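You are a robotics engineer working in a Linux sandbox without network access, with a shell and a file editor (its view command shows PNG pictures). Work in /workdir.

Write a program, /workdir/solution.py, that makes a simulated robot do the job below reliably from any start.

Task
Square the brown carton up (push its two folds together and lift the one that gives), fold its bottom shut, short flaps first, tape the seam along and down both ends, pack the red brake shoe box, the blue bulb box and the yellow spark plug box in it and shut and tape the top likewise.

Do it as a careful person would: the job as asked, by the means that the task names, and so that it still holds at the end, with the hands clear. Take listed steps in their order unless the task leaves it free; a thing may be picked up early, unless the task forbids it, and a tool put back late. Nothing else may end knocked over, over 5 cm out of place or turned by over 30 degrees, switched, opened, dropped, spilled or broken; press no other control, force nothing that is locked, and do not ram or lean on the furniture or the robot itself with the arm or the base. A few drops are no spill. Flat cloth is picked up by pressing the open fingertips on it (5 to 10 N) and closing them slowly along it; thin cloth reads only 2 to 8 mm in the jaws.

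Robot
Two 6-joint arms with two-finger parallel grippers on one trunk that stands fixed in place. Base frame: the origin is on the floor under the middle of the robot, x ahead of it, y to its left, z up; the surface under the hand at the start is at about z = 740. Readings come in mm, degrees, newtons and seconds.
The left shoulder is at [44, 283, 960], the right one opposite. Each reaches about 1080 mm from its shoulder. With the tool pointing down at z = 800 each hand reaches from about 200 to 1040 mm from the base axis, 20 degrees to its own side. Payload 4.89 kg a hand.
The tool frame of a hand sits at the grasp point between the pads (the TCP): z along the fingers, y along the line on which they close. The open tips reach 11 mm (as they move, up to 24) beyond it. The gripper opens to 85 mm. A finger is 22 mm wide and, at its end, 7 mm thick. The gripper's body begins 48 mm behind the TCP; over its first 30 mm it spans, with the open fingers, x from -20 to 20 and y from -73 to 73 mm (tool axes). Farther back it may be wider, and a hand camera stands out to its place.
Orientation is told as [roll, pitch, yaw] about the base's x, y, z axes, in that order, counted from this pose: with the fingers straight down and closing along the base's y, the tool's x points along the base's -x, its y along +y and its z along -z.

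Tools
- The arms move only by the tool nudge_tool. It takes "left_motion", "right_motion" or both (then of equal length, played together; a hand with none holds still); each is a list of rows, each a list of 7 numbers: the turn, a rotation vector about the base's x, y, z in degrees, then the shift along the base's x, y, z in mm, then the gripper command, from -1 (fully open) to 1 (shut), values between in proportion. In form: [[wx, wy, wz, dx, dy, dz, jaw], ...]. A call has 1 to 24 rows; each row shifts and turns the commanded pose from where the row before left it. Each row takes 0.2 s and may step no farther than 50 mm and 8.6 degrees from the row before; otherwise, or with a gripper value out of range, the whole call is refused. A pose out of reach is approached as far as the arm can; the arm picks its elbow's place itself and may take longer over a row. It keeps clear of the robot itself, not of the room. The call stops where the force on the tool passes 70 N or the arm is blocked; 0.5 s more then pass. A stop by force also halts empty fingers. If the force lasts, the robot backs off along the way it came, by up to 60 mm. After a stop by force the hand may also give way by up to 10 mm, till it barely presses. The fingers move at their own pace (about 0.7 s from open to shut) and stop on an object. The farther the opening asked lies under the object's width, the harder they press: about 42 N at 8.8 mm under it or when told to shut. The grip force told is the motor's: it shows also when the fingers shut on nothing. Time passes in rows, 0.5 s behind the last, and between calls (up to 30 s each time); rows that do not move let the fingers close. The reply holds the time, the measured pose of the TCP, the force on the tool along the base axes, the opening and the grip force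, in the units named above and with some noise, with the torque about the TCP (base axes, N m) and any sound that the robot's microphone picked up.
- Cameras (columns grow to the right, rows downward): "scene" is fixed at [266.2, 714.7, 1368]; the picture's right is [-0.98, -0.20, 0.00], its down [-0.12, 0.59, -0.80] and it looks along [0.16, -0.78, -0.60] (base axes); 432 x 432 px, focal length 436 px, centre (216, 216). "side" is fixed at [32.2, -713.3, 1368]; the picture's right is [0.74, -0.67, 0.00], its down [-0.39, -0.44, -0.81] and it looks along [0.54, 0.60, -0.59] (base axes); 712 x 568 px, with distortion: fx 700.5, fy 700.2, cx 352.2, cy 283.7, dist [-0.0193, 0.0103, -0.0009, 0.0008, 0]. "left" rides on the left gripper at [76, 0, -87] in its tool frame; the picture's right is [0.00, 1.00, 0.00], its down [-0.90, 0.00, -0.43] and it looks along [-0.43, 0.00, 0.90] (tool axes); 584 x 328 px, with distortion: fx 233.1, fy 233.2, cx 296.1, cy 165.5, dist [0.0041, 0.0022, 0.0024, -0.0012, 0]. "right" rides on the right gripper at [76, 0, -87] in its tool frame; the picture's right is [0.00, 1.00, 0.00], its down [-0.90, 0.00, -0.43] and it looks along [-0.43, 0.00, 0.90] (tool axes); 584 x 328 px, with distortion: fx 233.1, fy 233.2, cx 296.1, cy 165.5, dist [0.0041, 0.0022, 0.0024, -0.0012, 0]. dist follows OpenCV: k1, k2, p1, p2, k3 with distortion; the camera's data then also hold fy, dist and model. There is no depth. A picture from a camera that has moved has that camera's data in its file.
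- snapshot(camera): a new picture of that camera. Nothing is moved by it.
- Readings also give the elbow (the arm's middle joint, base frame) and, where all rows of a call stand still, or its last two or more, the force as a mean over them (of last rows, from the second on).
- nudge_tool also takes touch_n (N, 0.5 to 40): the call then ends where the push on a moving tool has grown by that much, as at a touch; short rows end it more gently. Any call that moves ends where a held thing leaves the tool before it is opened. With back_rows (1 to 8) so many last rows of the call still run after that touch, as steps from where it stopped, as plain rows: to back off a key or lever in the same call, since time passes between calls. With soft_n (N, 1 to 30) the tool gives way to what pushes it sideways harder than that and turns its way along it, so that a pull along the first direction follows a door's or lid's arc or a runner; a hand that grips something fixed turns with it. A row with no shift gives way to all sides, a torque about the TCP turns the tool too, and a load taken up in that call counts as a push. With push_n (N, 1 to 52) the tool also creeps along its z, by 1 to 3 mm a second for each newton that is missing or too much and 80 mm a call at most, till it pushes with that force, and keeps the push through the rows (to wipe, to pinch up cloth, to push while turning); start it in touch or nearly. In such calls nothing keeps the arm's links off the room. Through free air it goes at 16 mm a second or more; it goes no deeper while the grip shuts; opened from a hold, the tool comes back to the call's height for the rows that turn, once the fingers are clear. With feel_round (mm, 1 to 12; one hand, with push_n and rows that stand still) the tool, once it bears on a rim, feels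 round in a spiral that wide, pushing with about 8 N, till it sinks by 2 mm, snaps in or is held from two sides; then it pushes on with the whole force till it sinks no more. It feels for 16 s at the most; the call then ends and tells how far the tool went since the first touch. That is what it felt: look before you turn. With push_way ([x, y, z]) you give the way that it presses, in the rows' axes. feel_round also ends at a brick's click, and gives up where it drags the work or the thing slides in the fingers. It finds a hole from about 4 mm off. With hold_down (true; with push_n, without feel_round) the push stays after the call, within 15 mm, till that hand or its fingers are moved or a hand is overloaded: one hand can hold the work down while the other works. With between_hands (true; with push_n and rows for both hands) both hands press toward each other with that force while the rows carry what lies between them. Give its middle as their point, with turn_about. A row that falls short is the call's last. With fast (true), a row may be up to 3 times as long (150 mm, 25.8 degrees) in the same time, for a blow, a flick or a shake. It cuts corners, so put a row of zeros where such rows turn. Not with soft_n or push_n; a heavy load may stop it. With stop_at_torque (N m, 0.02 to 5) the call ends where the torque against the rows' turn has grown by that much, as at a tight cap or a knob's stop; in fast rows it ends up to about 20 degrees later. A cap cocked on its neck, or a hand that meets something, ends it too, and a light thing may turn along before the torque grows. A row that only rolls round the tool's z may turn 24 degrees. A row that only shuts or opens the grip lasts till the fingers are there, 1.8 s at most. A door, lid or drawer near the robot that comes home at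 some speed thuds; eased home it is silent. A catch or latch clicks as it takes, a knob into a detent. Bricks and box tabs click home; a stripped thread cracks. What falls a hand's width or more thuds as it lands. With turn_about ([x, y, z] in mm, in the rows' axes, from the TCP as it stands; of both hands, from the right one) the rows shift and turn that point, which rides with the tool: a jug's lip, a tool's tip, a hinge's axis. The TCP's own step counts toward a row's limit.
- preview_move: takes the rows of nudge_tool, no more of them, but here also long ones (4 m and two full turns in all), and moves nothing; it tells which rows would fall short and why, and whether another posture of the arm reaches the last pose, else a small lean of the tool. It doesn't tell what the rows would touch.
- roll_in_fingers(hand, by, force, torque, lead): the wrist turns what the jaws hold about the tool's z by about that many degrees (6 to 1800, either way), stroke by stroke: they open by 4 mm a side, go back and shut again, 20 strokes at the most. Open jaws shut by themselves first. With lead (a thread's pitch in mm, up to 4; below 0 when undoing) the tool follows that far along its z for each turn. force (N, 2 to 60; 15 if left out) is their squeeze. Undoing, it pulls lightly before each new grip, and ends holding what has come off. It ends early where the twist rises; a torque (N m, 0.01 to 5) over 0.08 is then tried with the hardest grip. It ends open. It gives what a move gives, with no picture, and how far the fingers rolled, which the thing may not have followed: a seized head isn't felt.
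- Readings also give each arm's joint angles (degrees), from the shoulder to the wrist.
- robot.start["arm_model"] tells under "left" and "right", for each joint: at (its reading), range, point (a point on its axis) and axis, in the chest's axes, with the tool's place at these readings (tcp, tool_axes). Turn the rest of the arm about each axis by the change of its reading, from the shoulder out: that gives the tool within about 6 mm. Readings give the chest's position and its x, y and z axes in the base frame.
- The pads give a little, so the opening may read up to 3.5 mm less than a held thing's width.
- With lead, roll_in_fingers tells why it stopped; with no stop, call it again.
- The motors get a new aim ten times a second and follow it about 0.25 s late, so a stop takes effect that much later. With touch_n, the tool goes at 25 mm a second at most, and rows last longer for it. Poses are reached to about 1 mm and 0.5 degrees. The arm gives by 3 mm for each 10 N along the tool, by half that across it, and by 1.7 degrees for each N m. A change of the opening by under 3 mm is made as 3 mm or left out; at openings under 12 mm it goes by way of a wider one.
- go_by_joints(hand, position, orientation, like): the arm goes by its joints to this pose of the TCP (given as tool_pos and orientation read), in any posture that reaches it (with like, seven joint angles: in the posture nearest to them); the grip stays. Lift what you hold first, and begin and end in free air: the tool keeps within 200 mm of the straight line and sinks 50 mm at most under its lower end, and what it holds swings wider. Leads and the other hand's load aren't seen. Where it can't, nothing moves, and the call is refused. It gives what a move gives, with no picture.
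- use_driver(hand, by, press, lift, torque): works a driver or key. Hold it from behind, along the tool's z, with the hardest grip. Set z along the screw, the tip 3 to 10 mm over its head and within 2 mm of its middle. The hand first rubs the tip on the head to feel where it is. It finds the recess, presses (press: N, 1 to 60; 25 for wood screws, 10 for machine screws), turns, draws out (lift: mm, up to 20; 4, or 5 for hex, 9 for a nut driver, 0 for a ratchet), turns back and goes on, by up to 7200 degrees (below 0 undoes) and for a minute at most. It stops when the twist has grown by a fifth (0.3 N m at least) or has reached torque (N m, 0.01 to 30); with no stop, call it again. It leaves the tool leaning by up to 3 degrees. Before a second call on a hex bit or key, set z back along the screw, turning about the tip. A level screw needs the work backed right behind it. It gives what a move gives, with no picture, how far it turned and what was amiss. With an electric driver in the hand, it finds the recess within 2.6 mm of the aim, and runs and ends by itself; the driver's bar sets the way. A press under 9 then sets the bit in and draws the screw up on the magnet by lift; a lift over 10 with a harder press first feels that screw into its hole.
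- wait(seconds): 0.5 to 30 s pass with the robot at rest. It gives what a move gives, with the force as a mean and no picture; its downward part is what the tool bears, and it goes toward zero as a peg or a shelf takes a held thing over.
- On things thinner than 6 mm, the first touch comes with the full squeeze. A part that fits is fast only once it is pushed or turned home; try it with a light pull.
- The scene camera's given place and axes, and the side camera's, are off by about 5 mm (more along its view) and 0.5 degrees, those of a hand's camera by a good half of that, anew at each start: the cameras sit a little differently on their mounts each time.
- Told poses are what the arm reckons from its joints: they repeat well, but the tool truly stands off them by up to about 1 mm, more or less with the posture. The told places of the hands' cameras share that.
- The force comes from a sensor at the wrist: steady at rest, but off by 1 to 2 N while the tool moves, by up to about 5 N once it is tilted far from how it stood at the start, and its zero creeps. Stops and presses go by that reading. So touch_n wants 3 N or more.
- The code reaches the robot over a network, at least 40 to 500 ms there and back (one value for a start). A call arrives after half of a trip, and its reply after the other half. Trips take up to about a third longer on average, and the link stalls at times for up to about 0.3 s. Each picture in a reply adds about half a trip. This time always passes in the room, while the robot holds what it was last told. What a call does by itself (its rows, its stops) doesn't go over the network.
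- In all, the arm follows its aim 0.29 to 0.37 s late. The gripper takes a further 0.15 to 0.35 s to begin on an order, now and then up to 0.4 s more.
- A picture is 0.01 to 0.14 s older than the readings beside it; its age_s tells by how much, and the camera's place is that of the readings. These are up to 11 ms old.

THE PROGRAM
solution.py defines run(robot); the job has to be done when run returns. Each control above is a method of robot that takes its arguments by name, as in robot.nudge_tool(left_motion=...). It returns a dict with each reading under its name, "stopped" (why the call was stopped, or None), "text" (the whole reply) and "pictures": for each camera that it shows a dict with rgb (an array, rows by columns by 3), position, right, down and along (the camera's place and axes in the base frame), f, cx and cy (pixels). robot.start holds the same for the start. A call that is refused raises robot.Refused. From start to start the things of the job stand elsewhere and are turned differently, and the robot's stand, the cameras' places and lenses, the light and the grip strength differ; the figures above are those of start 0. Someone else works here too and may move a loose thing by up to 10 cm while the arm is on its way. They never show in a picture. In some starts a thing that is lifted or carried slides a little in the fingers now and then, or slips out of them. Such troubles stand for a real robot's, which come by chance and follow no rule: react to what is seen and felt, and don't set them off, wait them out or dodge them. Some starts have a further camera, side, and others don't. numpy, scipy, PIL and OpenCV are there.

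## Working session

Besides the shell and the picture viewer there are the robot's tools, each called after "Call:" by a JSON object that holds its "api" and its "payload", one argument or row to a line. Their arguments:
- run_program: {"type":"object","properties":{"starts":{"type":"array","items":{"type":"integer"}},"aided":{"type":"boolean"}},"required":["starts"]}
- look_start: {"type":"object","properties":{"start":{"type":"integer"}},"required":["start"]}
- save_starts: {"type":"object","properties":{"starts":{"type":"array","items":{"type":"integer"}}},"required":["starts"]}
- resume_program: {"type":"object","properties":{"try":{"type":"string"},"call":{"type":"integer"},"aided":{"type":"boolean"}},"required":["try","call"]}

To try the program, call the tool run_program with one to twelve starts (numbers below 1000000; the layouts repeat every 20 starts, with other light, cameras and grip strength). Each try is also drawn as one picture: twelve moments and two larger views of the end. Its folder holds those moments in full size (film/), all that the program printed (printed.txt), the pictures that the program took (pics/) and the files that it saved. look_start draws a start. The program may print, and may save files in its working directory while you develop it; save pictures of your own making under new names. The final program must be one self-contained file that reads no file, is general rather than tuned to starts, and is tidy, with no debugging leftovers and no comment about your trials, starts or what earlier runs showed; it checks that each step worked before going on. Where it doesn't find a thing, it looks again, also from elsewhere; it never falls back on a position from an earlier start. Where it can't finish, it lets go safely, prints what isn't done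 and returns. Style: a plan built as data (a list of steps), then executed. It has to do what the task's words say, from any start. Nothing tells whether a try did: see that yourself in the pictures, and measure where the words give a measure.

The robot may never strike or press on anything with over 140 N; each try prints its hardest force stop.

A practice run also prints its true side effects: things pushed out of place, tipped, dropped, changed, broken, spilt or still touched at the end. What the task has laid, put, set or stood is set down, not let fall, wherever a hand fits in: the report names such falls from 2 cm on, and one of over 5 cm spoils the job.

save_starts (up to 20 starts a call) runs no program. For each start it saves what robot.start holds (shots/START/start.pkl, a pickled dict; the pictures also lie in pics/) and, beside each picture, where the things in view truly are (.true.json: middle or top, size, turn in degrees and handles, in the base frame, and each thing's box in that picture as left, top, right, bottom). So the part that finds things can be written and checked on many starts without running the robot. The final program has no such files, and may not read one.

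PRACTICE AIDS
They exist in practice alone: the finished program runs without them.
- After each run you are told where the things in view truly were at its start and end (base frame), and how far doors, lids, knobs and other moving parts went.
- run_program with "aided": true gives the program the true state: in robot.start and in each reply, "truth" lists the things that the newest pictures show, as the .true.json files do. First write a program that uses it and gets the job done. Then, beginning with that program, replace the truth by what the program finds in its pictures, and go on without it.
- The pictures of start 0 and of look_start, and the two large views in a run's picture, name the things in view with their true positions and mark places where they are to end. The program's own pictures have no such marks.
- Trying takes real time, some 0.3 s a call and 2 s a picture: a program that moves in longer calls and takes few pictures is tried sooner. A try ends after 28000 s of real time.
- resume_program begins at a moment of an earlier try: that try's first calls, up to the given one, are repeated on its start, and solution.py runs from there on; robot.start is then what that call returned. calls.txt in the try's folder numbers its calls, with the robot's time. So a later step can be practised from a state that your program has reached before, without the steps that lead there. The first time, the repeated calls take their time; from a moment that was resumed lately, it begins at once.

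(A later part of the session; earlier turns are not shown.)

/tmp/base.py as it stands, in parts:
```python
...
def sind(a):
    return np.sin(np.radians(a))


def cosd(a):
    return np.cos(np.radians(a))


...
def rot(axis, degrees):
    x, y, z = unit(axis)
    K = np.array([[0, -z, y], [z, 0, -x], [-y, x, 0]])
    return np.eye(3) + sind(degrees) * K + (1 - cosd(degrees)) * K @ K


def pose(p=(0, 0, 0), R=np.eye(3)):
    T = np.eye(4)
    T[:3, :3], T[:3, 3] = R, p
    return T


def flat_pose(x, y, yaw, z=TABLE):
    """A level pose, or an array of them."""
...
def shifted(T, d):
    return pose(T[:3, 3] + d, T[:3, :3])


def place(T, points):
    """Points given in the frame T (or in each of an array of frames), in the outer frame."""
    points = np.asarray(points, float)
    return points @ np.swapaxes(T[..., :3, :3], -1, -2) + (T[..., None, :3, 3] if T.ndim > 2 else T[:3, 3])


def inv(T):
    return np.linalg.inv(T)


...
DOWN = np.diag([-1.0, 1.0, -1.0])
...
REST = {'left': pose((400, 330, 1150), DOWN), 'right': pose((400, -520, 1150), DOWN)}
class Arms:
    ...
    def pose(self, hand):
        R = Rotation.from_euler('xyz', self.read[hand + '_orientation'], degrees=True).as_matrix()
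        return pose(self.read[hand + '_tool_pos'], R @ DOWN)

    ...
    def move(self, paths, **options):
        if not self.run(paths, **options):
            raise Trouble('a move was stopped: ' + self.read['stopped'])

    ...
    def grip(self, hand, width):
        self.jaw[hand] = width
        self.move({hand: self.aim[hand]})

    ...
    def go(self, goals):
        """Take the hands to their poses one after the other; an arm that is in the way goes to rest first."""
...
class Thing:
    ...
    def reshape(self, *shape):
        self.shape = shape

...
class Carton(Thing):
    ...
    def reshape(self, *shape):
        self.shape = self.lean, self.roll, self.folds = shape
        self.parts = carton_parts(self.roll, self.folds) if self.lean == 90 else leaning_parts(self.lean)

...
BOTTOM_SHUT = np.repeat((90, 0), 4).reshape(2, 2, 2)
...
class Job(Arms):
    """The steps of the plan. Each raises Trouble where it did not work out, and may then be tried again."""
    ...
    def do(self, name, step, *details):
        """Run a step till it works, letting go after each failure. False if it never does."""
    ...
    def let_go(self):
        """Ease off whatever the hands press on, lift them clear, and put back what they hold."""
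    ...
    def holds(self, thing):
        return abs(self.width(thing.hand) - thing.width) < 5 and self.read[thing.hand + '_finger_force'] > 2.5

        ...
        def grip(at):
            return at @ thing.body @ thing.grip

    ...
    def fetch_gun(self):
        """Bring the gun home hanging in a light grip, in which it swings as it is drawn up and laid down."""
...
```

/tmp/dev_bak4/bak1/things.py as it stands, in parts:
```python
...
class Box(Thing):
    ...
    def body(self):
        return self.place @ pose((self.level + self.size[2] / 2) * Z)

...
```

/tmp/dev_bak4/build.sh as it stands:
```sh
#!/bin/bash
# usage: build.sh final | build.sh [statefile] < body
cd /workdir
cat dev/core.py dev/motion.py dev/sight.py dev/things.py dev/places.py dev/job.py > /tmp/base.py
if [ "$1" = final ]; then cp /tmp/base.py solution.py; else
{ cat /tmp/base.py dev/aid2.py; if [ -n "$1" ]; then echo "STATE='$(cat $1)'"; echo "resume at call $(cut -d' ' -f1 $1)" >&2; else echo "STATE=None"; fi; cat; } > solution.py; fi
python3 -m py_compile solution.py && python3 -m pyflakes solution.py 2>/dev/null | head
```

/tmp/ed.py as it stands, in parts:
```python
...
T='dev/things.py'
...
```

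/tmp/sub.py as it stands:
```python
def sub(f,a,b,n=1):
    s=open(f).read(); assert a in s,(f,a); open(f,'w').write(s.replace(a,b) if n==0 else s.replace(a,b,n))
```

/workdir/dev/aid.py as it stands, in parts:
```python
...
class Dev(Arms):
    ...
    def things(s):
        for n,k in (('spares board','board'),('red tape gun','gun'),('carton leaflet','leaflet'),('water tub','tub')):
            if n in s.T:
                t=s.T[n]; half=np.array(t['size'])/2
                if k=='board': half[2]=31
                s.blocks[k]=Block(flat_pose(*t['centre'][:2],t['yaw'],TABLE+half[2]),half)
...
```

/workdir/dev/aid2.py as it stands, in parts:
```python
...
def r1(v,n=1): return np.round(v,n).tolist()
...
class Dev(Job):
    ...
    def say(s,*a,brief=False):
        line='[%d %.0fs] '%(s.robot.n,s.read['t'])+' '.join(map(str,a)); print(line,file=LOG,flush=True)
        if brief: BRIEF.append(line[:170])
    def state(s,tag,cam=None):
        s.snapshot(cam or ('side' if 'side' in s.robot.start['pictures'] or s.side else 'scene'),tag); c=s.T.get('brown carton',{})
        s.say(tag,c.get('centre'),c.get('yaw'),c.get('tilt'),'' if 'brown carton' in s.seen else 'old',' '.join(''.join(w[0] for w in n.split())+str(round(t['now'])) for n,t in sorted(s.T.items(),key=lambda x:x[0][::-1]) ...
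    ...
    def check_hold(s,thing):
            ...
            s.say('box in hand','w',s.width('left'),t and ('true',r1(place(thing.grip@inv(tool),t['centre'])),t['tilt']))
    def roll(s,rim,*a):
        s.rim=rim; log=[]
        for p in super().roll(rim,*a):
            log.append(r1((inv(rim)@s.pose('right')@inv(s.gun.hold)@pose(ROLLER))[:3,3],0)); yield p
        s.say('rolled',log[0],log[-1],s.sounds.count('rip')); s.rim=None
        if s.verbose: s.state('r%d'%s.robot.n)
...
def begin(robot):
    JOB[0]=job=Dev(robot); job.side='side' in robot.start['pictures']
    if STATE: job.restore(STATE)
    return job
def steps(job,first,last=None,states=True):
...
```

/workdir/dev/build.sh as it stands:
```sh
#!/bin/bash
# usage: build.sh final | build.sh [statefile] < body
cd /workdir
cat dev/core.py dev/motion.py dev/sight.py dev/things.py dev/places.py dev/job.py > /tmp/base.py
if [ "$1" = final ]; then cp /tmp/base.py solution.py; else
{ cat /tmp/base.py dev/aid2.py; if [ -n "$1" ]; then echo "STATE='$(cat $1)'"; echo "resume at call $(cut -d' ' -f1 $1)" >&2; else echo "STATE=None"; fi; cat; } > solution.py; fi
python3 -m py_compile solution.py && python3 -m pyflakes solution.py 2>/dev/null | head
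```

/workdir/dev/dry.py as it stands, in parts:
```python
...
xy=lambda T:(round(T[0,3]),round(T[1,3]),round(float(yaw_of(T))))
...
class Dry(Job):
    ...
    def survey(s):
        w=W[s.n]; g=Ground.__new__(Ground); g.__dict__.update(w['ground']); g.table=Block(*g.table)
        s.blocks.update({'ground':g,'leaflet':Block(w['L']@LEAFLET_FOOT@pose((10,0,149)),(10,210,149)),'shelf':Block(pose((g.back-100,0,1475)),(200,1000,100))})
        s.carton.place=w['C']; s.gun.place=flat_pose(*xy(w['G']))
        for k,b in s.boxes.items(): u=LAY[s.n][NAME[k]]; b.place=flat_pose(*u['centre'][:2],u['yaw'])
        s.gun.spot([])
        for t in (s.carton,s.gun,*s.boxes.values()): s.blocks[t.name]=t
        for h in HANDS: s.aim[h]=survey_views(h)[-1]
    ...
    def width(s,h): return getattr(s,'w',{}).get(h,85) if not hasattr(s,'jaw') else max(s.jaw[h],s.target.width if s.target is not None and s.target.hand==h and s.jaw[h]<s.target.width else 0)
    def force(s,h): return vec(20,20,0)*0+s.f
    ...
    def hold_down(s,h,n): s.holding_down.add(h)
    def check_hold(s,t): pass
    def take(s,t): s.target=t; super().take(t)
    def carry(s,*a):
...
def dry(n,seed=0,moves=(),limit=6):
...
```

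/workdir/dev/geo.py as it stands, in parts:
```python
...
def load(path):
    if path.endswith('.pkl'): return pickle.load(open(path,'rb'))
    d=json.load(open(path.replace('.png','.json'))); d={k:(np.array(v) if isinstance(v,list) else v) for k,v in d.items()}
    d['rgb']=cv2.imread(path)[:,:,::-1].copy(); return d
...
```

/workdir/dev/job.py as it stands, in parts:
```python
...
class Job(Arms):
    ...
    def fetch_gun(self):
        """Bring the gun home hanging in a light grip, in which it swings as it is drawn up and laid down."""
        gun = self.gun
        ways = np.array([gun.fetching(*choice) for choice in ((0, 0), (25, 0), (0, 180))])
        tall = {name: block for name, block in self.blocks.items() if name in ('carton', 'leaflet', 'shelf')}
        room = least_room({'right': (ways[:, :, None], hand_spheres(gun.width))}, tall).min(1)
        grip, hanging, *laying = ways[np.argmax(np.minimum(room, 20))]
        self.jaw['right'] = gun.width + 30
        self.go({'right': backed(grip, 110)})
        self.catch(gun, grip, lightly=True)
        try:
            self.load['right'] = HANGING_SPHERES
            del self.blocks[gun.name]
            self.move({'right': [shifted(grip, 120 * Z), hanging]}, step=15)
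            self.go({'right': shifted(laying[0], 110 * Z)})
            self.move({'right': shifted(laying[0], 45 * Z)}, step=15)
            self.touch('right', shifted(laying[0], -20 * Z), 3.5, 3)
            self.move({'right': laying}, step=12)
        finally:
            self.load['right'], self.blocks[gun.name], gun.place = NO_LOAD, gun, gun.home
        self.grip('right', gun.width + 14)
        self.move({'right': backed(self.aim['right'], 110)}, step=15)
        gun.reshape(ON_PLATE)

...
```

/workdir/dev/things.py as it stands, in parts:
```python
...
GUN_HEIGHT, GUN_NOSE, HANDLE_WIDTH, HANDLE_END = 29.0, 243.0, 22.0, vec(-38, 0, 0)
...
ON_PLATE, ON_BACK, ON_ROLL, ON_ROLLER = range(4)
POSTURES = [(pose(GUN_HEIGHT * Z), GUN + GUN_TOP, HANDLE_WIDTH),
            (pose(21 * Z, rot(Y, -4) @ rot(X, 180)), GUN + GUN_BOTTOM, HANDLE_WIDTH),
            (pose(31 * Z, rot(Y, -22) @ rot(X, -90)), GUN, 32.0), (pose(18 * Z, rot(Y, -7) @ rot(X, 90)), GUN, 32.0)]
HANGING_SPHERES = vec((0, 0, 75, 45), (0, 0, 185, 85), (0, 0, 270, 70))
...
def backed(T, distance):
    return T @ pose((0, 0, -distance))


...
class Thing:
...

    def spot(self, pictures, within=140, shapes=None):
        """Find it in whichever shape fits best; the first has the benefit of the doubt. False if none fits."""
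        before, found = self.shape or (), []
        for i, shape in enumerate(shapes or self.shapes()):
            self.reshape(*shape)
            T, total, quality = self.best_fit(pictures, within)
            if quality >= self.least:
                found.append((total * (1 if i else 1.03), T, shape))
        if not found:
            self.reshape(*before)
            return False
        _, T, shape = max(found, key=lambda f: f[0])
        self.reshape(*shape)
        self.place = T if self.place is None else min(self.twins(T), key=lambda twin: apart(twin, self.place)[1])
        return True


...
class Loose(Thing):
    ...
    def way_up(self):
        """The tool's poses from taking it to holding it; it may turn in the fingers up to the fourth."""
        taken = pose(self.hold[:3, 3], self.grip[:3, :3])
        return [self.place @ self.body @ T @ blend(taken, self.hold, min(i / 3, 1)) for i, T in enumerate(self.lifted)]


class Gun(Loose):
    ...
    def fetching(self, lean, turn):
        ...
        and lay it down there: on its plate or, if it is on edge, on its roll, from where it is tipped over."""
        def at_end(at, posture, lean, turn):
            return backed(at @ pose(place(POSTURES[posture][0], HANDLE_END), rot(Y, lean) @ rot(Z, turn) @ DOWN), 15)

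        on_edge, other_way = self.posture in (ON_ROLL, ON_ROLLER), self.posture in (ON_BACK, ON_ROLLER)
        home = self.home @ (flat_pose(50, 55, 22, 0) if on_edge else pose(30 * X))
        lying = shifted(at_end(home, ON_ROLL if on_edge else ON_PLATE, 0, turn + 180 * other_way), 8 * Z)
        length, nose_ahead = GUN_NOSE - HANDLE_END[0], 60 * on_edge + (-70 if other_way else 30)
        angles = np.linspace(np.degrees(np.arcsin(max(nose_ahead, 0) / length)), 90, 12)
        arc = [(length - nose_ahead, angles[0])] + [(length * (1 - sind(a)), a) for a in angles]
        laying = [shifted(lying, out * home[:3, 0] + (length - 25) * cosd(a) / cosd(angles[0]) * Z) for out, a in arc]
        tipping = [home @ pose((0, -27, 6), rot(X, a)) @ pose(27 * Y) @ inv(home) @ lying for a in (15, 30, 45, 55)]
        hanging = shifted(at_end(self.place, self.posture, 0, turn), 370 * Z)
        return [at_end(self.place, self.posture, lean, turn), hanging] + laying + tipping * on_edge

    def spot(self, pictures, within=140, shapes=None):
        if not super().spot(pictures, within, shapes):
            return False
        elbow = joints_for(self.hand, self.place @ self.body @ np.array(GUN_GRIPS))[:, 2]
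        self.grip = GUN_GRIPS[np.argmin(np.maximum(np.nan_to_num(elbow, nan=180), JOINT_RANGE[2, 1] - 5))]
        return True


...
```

```bash
cd /workdir; export OMP_NUM_THREADS=1; cat > /tmp/t_fetch.py <<'E'
import sys; sys.argv=['x']; src=open('dev/dry.py').read().split("if __name__")[0]; exec(src)
Dry.holds=lambda s,t:True
rng=np.random.default_rng(1)
for n in range(20):
    o=[]
    for k in range(8):
        j=Dry(n); j.survey(); g=j.gun; j.carton.place=flat_pose(j.blocks['ground'].front+200,-255,-125); j.carton.reshape(90,180,BOTTOM_SHUT); j.aim=dict(REST)
        g.home=g.place; g.place=g.place@flat_pose(rng.uniform(-90,30),rng.uniform(-90,50),rng.uniform(-35,35),0); g.reshape(k%4); j.target=g; at=xy(g.place)
        try: j.fetch_gun(); low={a:round(v) for a,v in j.low.items() if v<0 and 'ground' not in a and 'gun' not in a}
        except Trouble as e: low=str(e)
        if low: o.append((k%4,at,low))
    print(n,o,flush=True)
E
time python3 /tmp/t_fetch.py
```

```text
0 [(0, (319, -528, -28), {'r.plate': -45}), (3, (259, -553, 0), {'r.plate': -100, 'r.leaflet': -30}), (0, (296, -550, -17), {'r.plate': -79}), (2, (277, -623, 15), {'r.plate': -8}), (3, (288, -592, 31), {'r.plate': -5, 'r.leaflet': -30})]
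1 [(1, (284, -644, 31), {'r.shelf*': -34, 'r.shelf': -34}), (3, (346, -583, 27), {'r.leaflet': -18}), (0, (257, -592, -5), {'r.plate': -74}), (1, (261, -576, 23), {'r.shelf*': -34, 'r.plate': -44, 'r.shelf': -34}), (3, (314, -596, 16), {'r.leaflet': -18})]
2 [(1, (574, -686, 19), 'a pose is out of reach of the right hand'), (3, (586, -591, -4), 'a pose is out of reach of the right hand'), (1, (569, -596, -17), 'a pose is out of reach of the right hand'), (3, (595, -693, -3), 'a pose is out of reach of the right hand')]
3 [(1, (229, -556, 29), {'r.shelf*': -2, 'r.plate': -58, 'r.shelf': -2, 'r.joints3': -24}), (2, (325, -526, 11), {'r.plate': -50}), (3, (255, -542, -20), {'r.plate': -109}), (1, (246, -597, -13), {'r.shelf*': -2, 'r.plate': -84, 'r.shelf': -2}), (3, (227, -613, -6), {'r.plate': -54})]
4 [(0, (257, -649, -16), {'r.plate': -39}), (1, (331, -656, -13), {'r.shelf*': -17, 'r.shelf': -17}), (3, (284, -665, -29), {'r.leaflet*': -2, 'r.leaflet': -22}), (1, (246, -700, 10), {'r.shelf*': -17, 'r.shelf': -17}), (3, (295, -649, -11), {'r.leaflet*': -2, 'r.leaflet': -22})]
5 [(1, (322, -633, -8), {'r.shelf*': -9, 'r.shelf': -9}), (1, (369, -611, 30), {'r.shelf*': -9, 'r.shelf': -9})]
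6 [(0, (310, -574, -23), {'r.plate': -59}), (1, (336, -615, -34), {'r.shelf*': -23, 'r.shelf': -23}), (0, (264, -622, -28), {'r.plate': -88}), (1, (341, -635, 24), {'r.shelf*': -23, 'r.shelf': -23})]
7 [(1, (388, -532, -1), {'r.shelf*': -67, 'r.shelf': -62}), (1, (463, -611, -7), {'r.shelf*': -67, 'r.shelf': -62})]
8 [(1, (347, -650, -7), {'r.shelf*': -22, 'r.shelf': -22}), (1, (333, -591, -22), {'r.shelf*': -22, 'r.shelf': -22}), (2, (310, -563, -2), {'r.plate': -68})]
9 [(1, (343, -724, 27), {'r.shelf*': -65, 'r.shelf': -62}), (3, (362, -709, -31), {'r.shelf*': -22, 'r.shelf': -22, 'r.leaflet': -37}), (1, (342, -683, 27), {'r.shelf*': -65, 'r.shelf': -62}), (3, (385, -618, -38), {'r.shelf*': -22, 'r.shelf': -22, 'r.leaflet': -37})]
10 [(1, (297, -736, -9), {'r.shelf*': -1, 'r.shelf': -1}), (2, (262, -764, 24), {'r.plate': -1}), (3, (297, -688, -26), {'r.plate': -1}), (1, (275, -773, -22), {'r.shelf*': -1, 'r.shelf': -1}), (2, (248, -721, 4), {'r.plate': -1}), (3, (330, -724, -26), {'r.plate': -1})]
11 [(1, (319, -542, -13), {'r.plate': -58}), (2, (218, -590, -13), {'r.plate': -91}), (3, (307, -589, -31), {'r.plate': -53, 'r.leaflet': -5}), (0, (314, -561, -29), {'r.plate': -49}), (1, (216, -579, -31), {'r.itself*': -4, 'r.plate': -132, 'r.itself': -6}), (2, (279, -560, -35), {'r.plate': -74}), (3, (301, -537, 27), {'r.plate': -44, 'r.leaflet': -5})]
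12 []
13 [(1, (388, -581, 8), {'r.shelf*': -55, 'r.shelf': -55}), (3, (289, -538, -33), {'r.plate': -68}), (1, (282, -666, -27), {'r.shelf*': -55, 'r.shelf': -55})]
14 [(0, (281, -617, -7), {'r.plate': -51})]
15 []
16 [(0, (258, -526, -12), {'r.plate': -119, 'r.itself': -2}), (1, (306, -561, -32), {'r.plate': -53}), (2, (293, -505, -12), {'r.carton*': -11, 'r.plate': -82}), (0, (332, -532, -20), {'r.plate': -40}), (1, (273, -461, 28), {'r.plate': -90, 'r.mast': -11, 'r.itself': -1}), (2, (310, -557, 11), {'r.carton*': -11, 'r.plate': -57}), (3, (259, -547, -1), {'r.plate': -101})]
17 [(1, (204, -577, -33), {'r.itself*': -10, 'r.plate': -137, 'r.itself': -20}), (2, (194, -633, 33), {'r.carton*': -1, 'r.plate': -6, 'r.joints3': -12}), (3, (272, -542, -33), {'r.plate': -86, 'r.joints3': -4}), (0, (265, -602, -7), {'r.plate': -68}), (1, (268, -621, 0), {'r.plate': -36}), (2, (215, -608, 1), {'r.carton*': -1, 'r.plate': -47, 'r.joints3': -4}), (3, (202, -624, -7), {'r.plate': -45, 'r.joints3': -4})]
18 [(1, (326, -585, -23), {'r.plate': -43}), (2, (268, -650, -27), {'r.plate': -58}), (2, (278, -577, -26), {'r.plate': -85})]
19 [(1, (312, -613, -1), {'r.shelf*': -22, 'r.shelf': -22}), (2, (323, -577, -11), {'r.plate': -52}), (3, (374, -572, 24), {'r.leaflet': -25}), (1, (326, -624, 27), {'r.shelf*': -22, 'r.shelf': -22}), (3, (309, -661, 3), {'r.leaflet': -25})]
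real	0m25.625s
user	0m25.310s
sys	0m0.292s
```

```bash
cd /workdir; export OMP_NUM_THREADS=1; python3 - <<'E'
exec(open('/tmp/sub.py').read())
t='dev/things.py'; j='dev/job.py'
s=open(t).read(); a=s.index("        def at_end(at, posture, lean, turn):"); b=s.index("    def spot(self, pictures, within=140, shapes=None):\n        if not super().spot")
s=s[:a]+'''        def at_end(at, posture, lean, turn):
            return backed(at @ pose(place(POSTURES[posture][0], HANDLE_END), rot(Y, lean) @ rot(Z, turn) @ DOWN), 15)

        def laid(a):
            at = home @ pose((length * (1 - sind(a)), 0, 8 + (length - 25) * cosd(a) / cosd(first)))
            return at_end(at, ON_ROLL if on_edge else ON_PLATE, -30 * cosd(a), turn + 180 * other_way)

        on_edge, other_way = self.posture in (ON_ROLL, ON_ROLLER), self.posture in (ON_BACK, ON_ROLLER)
        home, first = (self.home @ flat_pose(50, 55, 22, 0), 18) if on_edge else (self.home @ pose(30 * X), 6)
        length = GUN_NOSE - HANDLE_END[0]
        tipping = [home @ pose((0, -27, 6), rot(X, a)) @ pose(27 * Y) @ inv(home) @ laid(90) for a in (15, 30, 45, 55)]
        return [at_end(self.place, self.posture, lean, turn), at_end(shifted(self.place, 350 * Z), self.posture, 0, turn),
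                *map(laid, np.linspace(first, 90, 12)), *tipping * on_edge]

'''+s[b:]
open(t,'w').write(s)
sub(j,"""            self.load['right'] = HANGING_SPHERES
            del self.blocks[gun.name]
            self.move({'right': [shifted(grip, 120 * Z), hanging]}, step=15)
            self.go({'right': shifted(laying[0], 110 * Z)})
""","""            del self.blocks[gun.name]
            self.move({'right': [shifted(grip, 120 * Z), hanging]}, step=15)
            self.load['right'] = HANGING_SPHERES
            self.go({'right': shifted(laying[0], 90 * Z)})
""")
E
dev/build.sh final; python3 /tmp/t_fetch.py
```

```text
0 [(2, (353, -606, 0), {'r.leaflet': -33}), (3, (259, -553, 0), {'r.leaflet': -33}), (2, (277, -623, 15), {'r.leaflet': -33}), (3, (288, -592, 31), {'r.leaflet': -33})]
1 [(2, (312, -652, 7), {'r.leaflet': -24}), (3, (346, -583, 27), {'r.leaflet': -24}), (2, (322, -632, 22), {'r.leaflet': -24}), (3, (314, -596, 16), {'r.leaflet': -24})]
2 []
3 [(1, (229, -556, 29), {'r.joints3': -24})]
4 [(2, (348, -661, 14), {'r.leaflet*': -20, 'r.leaflet': -21}), (3, (284, -665, -29), {'r.leaflet*': -20, 'r.leaflet': -21}), (2, (318, -728, -17), {'r.leaflet*': -20, 'r.leaflet': -21}), (3, (295, -649, -11), {'r.leaflet*': -20, 'r.leaflet': -21})]
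5 []
6 []
7 []
8 []
9 [(2, (297, -670, -30), {'r.leaflet*': -4, 'r.leaflet': -47}), (3, (362, -709, -31), {'r.leaflet*': -4, 'r.leaflet': -47}), (2, (396, -639, 7), {'r.leaflet*': -4, 'r.leaflet': -47}), (3, (385, -618, -38), {'r.leaflet*': -4, 'r.leaflet': -47})]
10 [(2, (262, -764, 24), {'r.plate': -1}), (3, (297, -688, -26), {'r.plate': -1}), (2, (248, -721, 4), {'r.plate': -1}), (3, (330, -724, -26), {'r.plate': -1})]
11 [(2, (218, -590, -13), {'r.leaflet': -15}), (3, (307, -589, -31), {'r.leaflet': -15}), (1, (216, -579, -31), {'r.itself*': -4}), (2, (279, -560, -35), {'r.leaflet': -15}), (3, (301, -537, 27), {'r.leaflet': -15})]
12 []
13 [(2, (285, -669, -18), {'r.leaflet': -9}), (3, (289, -538, -33), {'r.leaflet': -9}), (2, (307, -594, 23), {'r.leaflet': -9}), (3, (308, -635, 25), {'r.leaflet': -9})]
14 []
15 []
16 [(1, (273, -461, 28), {'r.mast': -12})]
17 [(1, (204, -577, -33), {'r.plate*': -10, 'r.itself*': -8, 'r.plate': -10}), (2, (194, -633, 33), {'r.plate': -6, 'r.joints3': -12}), (3, (272, -542, -33), {'r.plate': -6, 'r.joints3': -4}), (2, (215, -608, 1), {'r.plate': -6, 'r.joints3': -4}), (3, (202, -624, -7), {'r.plate': -6, 'r.joints3': -4})]
18 []
19 [(2, (323, -577, -11), {'r.leaflet': -37}), (3, (374, -572, 24), {'r.leaflet': -37}), (2, (396, -578, 34), {'r.leaflet': -37}), (3, (309, -661, 3), {'r.leaflet': -37})]
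```

```bash
cd /workdir; export OMP_NUM_THREADS=1; python3 - <<'E'
exec(open('/tmp/sub.py').read())
sub('dev/things.py',"flat_pose(50, 55, 22, 0), 18)","flat_pose(35, 45, 10, 0), 18)")
sub('dev/aid2.py',"    def roll(s,rim,*a):","""    def fetch_gun(s):
        t=s.T['red tape gun']; s.say('FETCH',s.gun.posture,xy(s.gun.place),'true',t['handles'],t['yaw'],t['tilt'],brief=True); super().fetch_gun()
    def roll(s,rim,*a):""")
sub('dev/dry.py',"    def check_hold(s,t): pass","    def check_hold(s,t): pass\n    def holds(s,t): return True")
E
dev/build.sh <<'E'
def run(robot):
    job=begin(robot); steps(job,0,1); gun=job.gun; job.most=5
    mv=job.move
    def move(paths,**k):
        mv(paths,**k)
        if FILM[0] and job.jaw['right'] in (19,29,36,46) : job.state('f%d'%job.robot.n); job.say('F',r1(job.force('right')),job.width('right'),job.read['right_finger_force'],job.T['red tape gun'])
    job.move=move
    try:
        for i in range(3):
            FILM[0]=0; job.take(gun); gun.place=gun.home; job.go({'right':gun.way_up()[-1]}); job.check_hold(gun)
            if i==1: job.move({'right':shifted(gun.place@gun.body@gun.hold,150*Z)},step=15)
            job.grip('right',27); job.let_go(); FILM[0]=1
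            ok=job.do('recover',Job.recover_gun); t=job.T['red tape gun']
            job.say('RESULT',ok,xy(gun.place),'home',xy(gun.home),'true',t['handles'],t['yaw'],t['tilt'],brief=True)
    except Exception: job.say(traceback.format_exc()); BRIEF.append(traceback.format_exc()[-300:])
    print('\n'.join(BRIEF))
FILM=[0]
E
```

```text
(no output)
```

Call:
{"api": "run_program", "payload": {
  "starts": [25,29,30,27],
  "aided": true
}}

```text
start 25: the program ran to its end; ended at 766 s after 345 calls; force stops 0; side effects: parcel gun on the floor; picture: runs/057_start25/film.png
truly, at the start (base frame, mm): red brake shoe box middle [398.0, 85.0, 776.0], turned 126.0 degrees; brown carton inside top [386.0, -165.0, 828.0], turned -90.0 degrees; blue bulb box middle [474.0, 133.0, 780.0], turned 122.0 degrees; yellow spark plug box middle [546.0, 178.0, 771.0], turned 119.0 degrees; spares board middle [474.0, 133.0, 749.0], turned 122.0 degrees; water tub middle [816.0, 250.0, 767.0], turned -90.0 degrees; brown carton back top flap middle [525.0, -335.0, 752.0], turned to 0.0 degrees (shut 90.0, open 0.0); brown carton right top flap middle [521.0, -370.0, 745.0], turned to -0.0 degrees (shut 90.0, open 0.0); carton leaflet middle [886.0, -250.0, 873.0], turned -90.0 degrees; brown carton back wall middle [431.0, -335.0, 752.0], turned to 178.0 degrees (shut 90.0, open 0.0); brown carton front top flap middle [525.0, -165.0, 742.0], turned to 0.0 degrees (shut 90.0, open 0.0); brown carton right wall middle [431.0, -370.0, 745.0], turned to 2.0 degrees (shut 90.0, open 0.0); brown carton left top flap middle [521.0, -130.0, 749.0], turned to 0.0 degrees (shut 90.0, open 0.0); brown carton left wall middle [431.0, -130.0, 749.0], turned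 to 2.0 degrees (shut 90.0, open 0.0); brown carton back bottom flap middle [337.0, -335.0, 752.0], turned to 0.0 degrees (shut 90.0, open 0.0); red tape gun middle [461.0, -589.0, 769.0], turned 0.0 degrees
truly, at the end (base frame, mm): brown carton middle [431.0, -165.0, 742.0], turned -90.0 degrees; red brake shoe box middle [398.0, 85.0, 776.0], turned 126.0 degrees; brown carton inside top [386.0, -165.0, 828.0], turned -90.0 degrees; blue bulb box middle [474.0, 133.0, 780.0], turned 122.0 degrees; yellow spark plug box middle [546.0, 178.0, 771.0], turned 119.0 degrees; brown carton left wall middle [431.0, -130.0, 749.0], turned to 2.0 degrees (shut 90.0, open 0.0); brown carton left top flap middle [521.0, -130.0, 749.0], turned to 0.0 degrees (shut 90.0, open 0.0); spares board middle [474.0, 133.0, 749.0], turned 122.0 degrees; brown carton left bottom flap middle [341.0, -130.0, 749.0], turned to 0.0 degrees (shut 90.0, open 0.0); brown carton front top flap middle [525.0, -165.0, 742.0], turned to 0.0 degrees (shut 90.0, open 0.0); brown carton front bottom flap middle [337.0, -165.0, 742.0], turned to 0.0 degrees (shut 90.0, open 0.0); brown carton back wall middle [431.0, -335.0, 752.0], turned to 178.0 degrees (shut 90.0, open 0.0); brown carton back top flap middle [525.0, -335.0, 752.0], turned to 0.0 degrees (shut 90.0, open 0.0); brown carton back bottom flap middle [337.0, -335.0, 752.0], turned to 0.0 degrees (shut 90.0, open 0.0); brown carton right wall middle [431.0, -370.0, 745.0], turned to 2.0 degrees (shut 90.0, open 0.0); brown carton right top flap middle [521.0, -370.0, 745.0], turned to -0.0 degrees (shut 90.0, open 0.0)
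truly, parts that move: brown carton back top flap turns from 90 (shut) to 0 (open) degrees: 0 at the start, 0 to 0 on the way, 0 at the end; brown carton right top flap turns from 90 (shut) to 0 (open) degrees: -0 at the start, -0 to -0 on the way, -0 at the end; brown carton back wall turns from 90 (shut) to 0 (open) degrees: 178 at the start, 178 to 178 on the way, 178 at the end; brown carton front top flap turns from 90 (shut) to 0 (open) degrees: 0 at the start, 0 to 0 on the way, 0 at the end; brown carton right wall turns from 90 (shut) to 0 (open) degrees: 2 at the start, 2 to 2 on the way, 2 at the end; brown carton left top flap turns from 90 (shut) to 0 (open) degrees: 0 at the start, 0 to 0 on the way, 0 at the end; brown carton left wall turns from 90 (shut) to 0 (open) degrees: 2 at the start, 2 to 2 on the way, 2 at the end; brown carton back bottom flap turns from 90 (shut) to 0 (open) degrees: 0 at the start, 0 to 0 on the way, 0 at the end
[19 39s] all done

start 29: the program ran to its end; ended at 299 s after 175 calls; force stops 0; side effects: none; picture: runs/057_start29/film.png
truly, at the start (base frame, mm): red brake shoe box middle [301.0, 101.0, 776.0], turned 84.0 degrees; brown carton inside top [407.0, -239.0, 828.0], turned -36.0 degrees; blue bulb box middle [390.0, 87.0, 780.0], turned 81.0 degrees; yellow spark plug box middle [474.0, 74.0, 771.0], turned 77.0 degrees; brown carton back bottom flap middle [516.0, -378.0, 752.0], turned to 0.0 degrees (shut 90.0, open 0.0); brown carton right bottom flap middle [547.0, -395.0, 745.0], turned to -0.0 degrees (shut 90.0, open 0.0); brown carton back wall middle [571.0, -301.0, 752.0], turned to 178.0 degrees (shut 90.0, open 0.0); water tub middle [766.0, 200.0, 767.0],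 turned -90.0 degrees; carton leaflet middle [826.0, -333.0, 873.0], turned -102.0 degrees; brown carton back top flap middle [625.0, -225.0, 752.0], turned to 0.0 degrees (shut 90.0, open 0.0); spares board middle [390.0, 87.0, 749.0], turned 81.0 degrees; red tape gun middle [468.0, -650.0, 769.0], turned -4.0 degrees; brown carton front bottom flap middle [378.0, -279.0, 742.0], turned to 0.0 degrees (shut 90.0, open 0.0); brown carton left bottom flap middle [352.0, -255.0, 749.0], turned to 0.0 degrees (shut 90.0, open 0.0); brown carton left top flap middle [456.0, -109.0, 749.0], turned to 0.0 degrees (shut 90.0, open 0.0); brown carton left wall middle [404.0, -182.0, 749.0], turned to 2.0 degrees (shut 90.0, open 0.0)
truly, at the end (base frame, mm): red brake shoe box middle [301.0, 101.0, 776.0], turned 84.0 degrees; brown carton inside top [407.0, -239.0, 828.0], turned -36.0 degrees; blue bulb box middle [390.0, 87.0, 780.0], turned 81.0 degrees; yellow spark plug box middle [474.0, 74.0, 771.0], turned 77.0 degrees; red tape gun middle [519.0, -667.0, 769.0], turned -16.0 degrees; yellow duster middle [602.0, -842.0, 759.0], its own corners [[668.0, -820.0, 745.0], [715.0, -884.0, 757.0], [512.0, -791.0, 765.0], [598.0, -752.0, 741.0]], 23% lying open; brown carton right bottom flap middle [547.0, -395.0, 745.0], turned to -0.0 degrees (shut 90.0, open 0.0); brown carton back bottom flap middle [516.0, -378.0, 752.0], turned to 0.0 degrees (shut 90.0, open 0.0)
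truly, parts that move: brown carton back bottom flap turns from 90 (shut) to 0 (open) degrees: 0 at the start, 0 to 0 on the way, 0 at the end; brown carton right bottom flap turns from 90 (shut) to 0 (open) degrees: -0 at the start, -0 to -0 on the way, -0 at the end; brown carton back wall turns from 90 (shut) to 0 (open) degrees: 178 at the start, 178 to 178 on the way, 178 at the end; brown carton back top flap turns from 90 (shut) to 0 (open) degrees: 0 at the start, 0 to 0 on the way, 0 at the end; brown carton front bottom flap turns from 90 (shut) to 0 (open) degrees: 0 at the start, 0 to 0 on the way, 0 at the end; brown carton left bottom flap turns from 90 (shut) to 0 (open) degrees: 0 at the start, 0 to 0 on the way, 0 at the end; brown carton left top flap turns from 90 (shut) to 0 (open) degrees: 0 at the start, 0 to 0 on the way, 0 at the end; brown carton left wall turns from 90 (shut) to 0 (open) degrees: 2 at the start, 2 to 2 on the way, 2 at the end
[20 36s] all done

start 30: the program ran to its end; ended at 328 s after 179 calls; force stops 0; side effects: none; picture: runs/057_start30/film.png
truly, at the start (base frame, mm): brown carton middle [410.0, -176.0, 742.0], turned -98.0 degrees; red brake shoe box middle [413.0, 58.0, 776.0], turned -143.0 degrees; brown carton inside top [366.0, -170.0, 828.0], turned -98.0 degrees; blue bulb box middle [364.0, 133.0, 780.0], turned -147.0 degrees; yellow spark plug box middle [318.0, 204.0, 771.0], turned -150.0 degrees; brown carton back top flap middle [479.0, -358.0, 752.0], turned to 0.0 degrees (shut 90.0, open 0.0); brown carton front top flap middle [503.0, -190.0, 742.0], turned to 0.0 degrees (shut 90.0, open 0.0); brown carton right top flap middle [470.0, -392.0, 745.0], turned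 to -0.0 degrees (shut 90.0, open 0.0); brown carton left top flap middle [504.0, -155.0, 749.0], turned to 0.0 degrees (shut 90.0, open 0.0); brown carton back wall middle [386.0, -344.0, 752.0], turned to 178.0 degrees (shut 90.0, open 0.0); brown carton right wall middle [381.0, -379.0, 745.0], turned to 2.0 degrees (shut 90.0, open 0.0); brown carton left wall middle [416.0, -141.0, 749.0], turned to 2.0 degrees (shut 90.0, open 0.0); spares board middle [364.0, 133.0, 749.0], turned -147.0 degrees; carton leaflet middle [810.0, -202.0, 873.0], turned -78.0 degrees; water tub middle [766.0, 200.0, 767.0], turned -90.0 degrees; brown carton back bottom flap middle [293.0, -331.0, 752.0], turned to 0.0 degrees (shut 90.0, open 0.0)
truly, at the end (base frame, mm): red brake shoe box middle [413.0, 58.0, 776.0], turned -143.0 degrees; brown carton inside top [366.0, -170.0, 828.0], turned -98.0 degrees; blue bulb box middle [364.0, 133.0, 780.0], turned -147.0 degrees; yellow spark plug box middle [318.0, 204.0, 771.0], turned -150.0 degrees; red tape gun middle [453.0, -676.0, 769.0], turned 7.0 degrees; yellow duster middle [609.0, -843.0, 762.0], its own corners [[668.0, -820.0, 745.0], [715.0, -884.0, 757.0], [559.0, -785.0, 783.0], [604.0, -753.0, 741.0]], 20% lying open; brown carton right top flap middle [470.0, -392.0, 745.0], turned to -0.0 degrees (shut 90.0, open 0.0)
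truly, parts that move: brown carton back top flap turns from 90 (shut) to 0 (open) degrees: 0 at the start, 0 to 0 on the way, 0 at the end; brown carton front top flap turns from 90 (shut) to 0 (open) degrees: 0 at the start, 0 to 0 on the way, 0 at the end; brown carton right top flap turns from 90 (shut) to 0 (open) degrees: -0 at the start, -0 to -0 on the way, -0 at the end; brown carton left top flap turns from 90 (shut) to 0 (open) degrees: 0 at the start, 0 to 0 on the way, 0 at the end; brown carton back wall turns from 90 (shut) to 0 (open) degrees: 178 at the start, 178 to 178 on the way, 178 at the end; brown carton right wall turns from 90 (shut) to 0 (open) degrees: 2 at the start, 2 to 2 on the way, 2 at the end; brown carton left wall turns from 90 (shut) to 0 (open) degrees: 2 at the start, 2 to 2 on the way, 2 at the end; brown carton back bottom flap turns from 90 (shut) to 0 (open) degrees: 0 at the start, 0 to 0 on the way, 0 at the end
[19 37s] all done

start 27: the program ran to its end; ended at 319 s after 198 calls; force stops 0; side effects: none; picture: runs/057_start27/film.png
truly, at the start (base frame, mm): red brake shoe box middle [526.0, 261.0, 776.0], turned -79.0 degrees; brown carton inside top [374.0, -30.0, 828.0], turned -99.0 degrees; blue bulb box middle [437.0, 250.0, 780.0], turned -83.0 degrees; yellow spark plug box middle [353.0, 240.0, 771.0], turned -86.0 degrees; brown carton back top flap middle [486.0, -219.0, 752.0], turned to 0.0 degrees (shut 90.0, open 0.0); brown carton front top flap middle [511.0, -51.0, 742.0], turned to 0.0 degrees (shut 90.0, open 0.0); brown carton left top flap middle [512.0, -15.0, 749.0], turned to 0.0 degrees (shut 90.0, open 0.0); brown carton right top flap middle [476.0,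 -253.0, 745.0], turned to -0.0 degrees (shut 90.0, open 0.0); brown carton back wall middle [393.0, -205.0, 752.0], turned to 178.0 degrees (shut 90.0, open 0.0); water tub middle [816.0, 350.0, 767.0], turned -90.0 degrees; brown carton left wall middle [423.0, -2.0, 749.0], turned to 2.0 degrees (shut 90.0, open 0.0); brown carton right wall middle [387.0, -239.0, 745.0], turned to 2.0 degrees (shut 90.0, open 0.0); spares board middle [437.0, 250.0, 749.0], turned -83.0 degrees; brown carton back bottom flap middle [300.0, -190.0, 752.0], turned to 0.0 degrees (shut 90.0, open 0.0); carton leaflet middle [837.0, -19.0, 873.0], turned -84.0 degrees; brown carton front bottom flap middle [325.0, -23.0, 742.0], turned to 0.0 degrees (shut 90.0, open 0.0)
truly, at the end (base frame, mm): red brake shoe box middle [526.0, 261.0, 776.0], turned -79.0 degrees; brown carton inside top [374.0, -30.0, 828.0], turned -99.0 degrees; blue bulb box middle [437.0, 250.0, 780.0], turned -83.0 degrees; yellow spark plug box middle [353.0, 240.0, 771.0], turned -86.0 degrees; red tape gun middle [570.0, -488.0, 769.0], turned 6.0 degrees; brown carton right top flap middle [476.0, -253.0, 745.0], turned to -0.0 degrees (shut 90.0, open 0.0); yellow duster middle [649.0, -696.0, 758.0], its own corners [[719.0, -670.0, 744.0], [765.0, -734.0, 757.0], [535.0, -678.0, 741.0], [646.0, -606.0, 741.0]], 25% lying open; brown carton back top flap middle [486.0, -219.0, 752.0], turned to 0.0 degrees (shut 90.0, open 0.0); brown carton right wall middle [387.0, -239.0, 745.0], turned to 2.0 degrees (shut 90.0, open 0.0); brown carton back wall middle [393.0, -205.0, 752.0], turned to 178.0 degrees (shut 90.0, open 0.0); brown carton right bottom flap middle [299.0, -226.0, 745.0], turned to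 -0.0 degrees (shut 90.0, open 0.0); brown carton back bottom flap middle [300.0, -190.0, 752.0], turned to 0.0 degrees (shut 90.0, open 0.0)
truly, parts that move: brown carton back top flap turns from 90 (shut) to 0 (open) degrees: 0 at the start, 0 to 0 on the way, 0 at the end; brown carton front top flap turns from 90 (shut) to 0 (open) degrees: 0 at the start, 0 to 0 on the way, 0 at the end; brown carton left top flap turns from 90 (shut) to 0 (open) degrees: 0 at the start, 0 to 0 on the way, 0 at the end; brown carton right top flap turns from 90 (shut) to 0 (open) degrees: -0 at the start, -0 to -0 on the way, -0 at the end; brown carton back wall turns from 90 (shut) to 0 (open) degrees: 178 at the start, 178 to 178 on the way, 178 at the end; brown carton left wall turns from 90 (shut) to 0 (open) degrees: 2 at the start, 2 to 2 on the way, 2 at the end; brown carton right wall turns from 90 (shut) to 0 (open) degrees: 2 at the start, 2 to 2 on the way, 2 at the end; brown carton back bottom flap turns from 90 (shut) to 0 (open) degrees: 0 at the start, 0 to 0 on the way, 0 at the end
[19 37s] all done
```

```bash
cd /workdir; for s in 25 29 30 27; do echo "--- $s"; sed -n '/all done/,$p' runs/057_start$s/log.txt | grep -E "FETCH|RESULT|TROUBLE|thud|touch|Error|OFF" | cut -c1-170 | head -32; done
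```

```text
--- 25
[23 56s]   touch right 0.0 [1.4, -0.7, 1.4] 
[30 69s] heard thud
[31 70s] heard thud
[32 71s]   touch right 0.0 [-1.2, 0.8, -1.4] 
[33 72s]   touch left 0.0 [0.1, 1.5, 0.3] 
[127 287s] TROUBLE recover_gun () the tape gun does not stay put
[130 290s]   touch left 0.0 [0.1, 1.1, 0.1] 
[131 291s]   touch right 0.0 [1.7, -0.4, -0.6] 
[205 464s] TROUBLE recover_gun () the tape gun does not stay put
[208 468s]   touch left 0.0 [-0.3, 1.1, 0.3] 
[209 469s]   touch right 0.0 [0.7, -1.2, -1.7] 
[285 637s] TROUBLE recover_gun () the tape gun does not stay put
[288 641s]   touch left 0.0 [0.3, 0.9, 0.2] 
[289 642s]   touch right 0.0 [1.7, -0.5, -0.1] 
[341 761s] TROUBLE recover_gun () the tape gun does not stay put
[344 764s]   touch left 0.0 [0.5, 0.8, 0.7] 
[345 766s]   touch right 0.0 [-0.2, -1.2, -1.3] 
[345 766s] RESULT False (389, 75, 124) home (366, -608, 0) true [[402.0, -608.0, 1089.0]] 0.0 70
--- 29
[24 52s]   touch right 0.0 [-2.2, -0.1, 1.0] 
[31 63s] heard thud
[33 65s]   touch right 0.0 [0.7, 0.5, 0.4] 
[34 66s]   touch left 0.0 [1.3, 0.8, 1.0] 
[56 110s] FETCH 2 (235, -721, 1) true [[237.0, -721.0, 769.0]] 1.0 90
[59 116s]   touch right 0.0 [-0.5, 0.2, -0.3] 
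[72 136s]   touch right 0.0 [-1.3, 0.1, -1.7] 
[87 156s] RESULT True (421, -656, -16) home (370, -662, -5) true [[423.0, -656.0, 769.0]] -16.0 0
[92 164s]   touch right 0.0 [-2.1, -0.7, 0.1] 
[102 182s]   touch right 0.0 [-2.3, -0.5, -0.1] 
[103 183s]   touch left 0.0 [1.8, 0.6, 0.7] 
[108 189s] RESULT True (345, -685, -12) home (370, -662, -5) true [[346.0, -684.0, 770.0]] -11.0 1
[113 198s]   touch right 0.0 [-2.6, -0.4, 0.7] 
[120 208s] heard thud
[122 210s]   touch right 0.0 [0.9, 0.8, -0.4] 
[123 211s]   touch left 0.0 [1.9, 0.5, 0.9] 
[146 256s] FETCH 2 (214, -669, -1) true [[218.0, -669.0, 762.0]] 1.0 90
[149 262s]   touch right 0.0 [0.0, 0.5, -0.7] 
[162 280s]   touch right 25.8 [-1.6, -0.6, -5.4] stopped in row 15 (right hand): the force on the tool change
[175 299s] RESULT True (422, -658, -16) home (370, -662, -5) true [[424.0, -658.0, 769.0]] -16.0 0
--- 30
[23 54s]   touch right 0.0 [-1.3, 0.5, 1.7] 
[31 66s] heard thud
[33 68s]   touch right 0.0 [0.3, 0.5, -0.5] 
[34 69s]   touch left 0.0 [0.8, 1.1, -0.1] 
[58 119s] FETCH 0 (246, -844, 1) true [[246.0, -844.0, 769.0]] 0.0 0
[61 127s]   touch right 0.0 [-0.1, 0.4, 0.2] 
[74 148s]   touch right 21.8 [0.5, 1.2, -2.0] stopped in row 17 (right hand): the force on the tool change
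[89 169s] RESULT True (354, -675, 7) home (313, -681, 8) true [[355.0, -676.0, 769.0]] 7.0 0
[93 177s]   touch right 0.0 [-1.4, 1.2, 1.5] 
[104 196s]   touch right 0.0 [-0.3, 1.5, 0.6] 
[105 197s]   touch left 0.0 [0.4, 0.9, -0.1] 
[110 204s] RESULT True (292, -665, -8) home (313, -681, 8) true [[292.0, -666.0, 769.0]] -8.0 0
[114 212s]   touch right 0.0 [0.0, 1.6, 0.3] 
[122 225s] heard thud
[124 227s]   touch right 0.0 [-0.3, 1.0, -0.5] 
[125 228s]   touch left 0.0 [0.5, 0.9, 0.0] 
[148 276s] FETCH 2 (241, -828, 35) true [[240.0, -829.0, 772.0]] 35.0 90
[151 285s]   touch right 0.0 [0.2, 1.1, -0.3] 
[164 306s]   touch right 4.1 [0.0, 1.4, -3.9] stopped in row 22 (right hand): the force on the tool change
[179 328s] RESULT True (361, -703, 7) home (313, -681, 8) true [[362.0, -704.0, 769.0]] 7.0 0
--- 27
[23 52s]   touch right 0.0 [-3.0, -0.5, 0.2] 
[31 64s] heard thud
[33 65s]   touch right 0.0 [1.1, -0.1, 0.7] 
[34 66s]   touch left 0.0 [-1.2, 1.0, 0.5] 
[59 113s] FETCH 0 (355, -682, -16) true [[355.0, -682.0, 769.0]] -17.0 0
[62 119s]   touch right 0.0 [0.0, -0.5, 0.5] 
[75 138s]   touch right 18.6 [-1.0, -0.7, -3.2] stopped in row 18 (right hand): the force on the tool change
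[88 154s] RESULT True (476, -516, 5) home (437, -519, 6) true [[478.0, -517.0, 769.0]] 6.0 0
[93 163s]   touch right 0.0 [-2.8, -0.8, 0.6] 
[102 177s] heard thud
[104 181s]   touch right 0.0 [-1.5, -0.5, -0.8] 
[105 182s]   touch left 0.0 [-1.2, 0.3, 0.9] 
[109 188s] FETCH 3 (395, -557, 34) true [[398.0, -557.0, 758.0]] 35.0 90
[113 196s]   touch right 0.0 [-0.8, 0.1, 0.8] 
[127 220s]   touch right 0.0 [-1.9, -0.9, -4.8] 
[140 240s] RESULT True (485, -508, -4) home (437, -519, 6) true [[485.0, -508.0, 769.0]] -4.0 0
[145 250s]   touch right 0.0 [-2.0, -0.5, -0.2] 
[153 262s] heard thud
[155 264s]   touch right 0.0 [1.4, -0.1, 0.7] 
[156 264s]   touch left 0.0 [-1.0, 1.3, 0.7] 
[163 272s] FETCH 0 (358, -717, 25) true [[359.0, -717.0, 770.0]] 25.0 1
[166 279s]   touch right 0.0 [-0.2, -0.4, 0.2] 
[181 299s]   touch right 19.8 [-2.4, -0.6, -3.0] stopped in row 17 (right hand): the force on the tool change
[198 318s] RESULT True (477, -513, 5) home (437, -519, 6) true [[478.0, -515.0, 769.0]] 6.0 0
```

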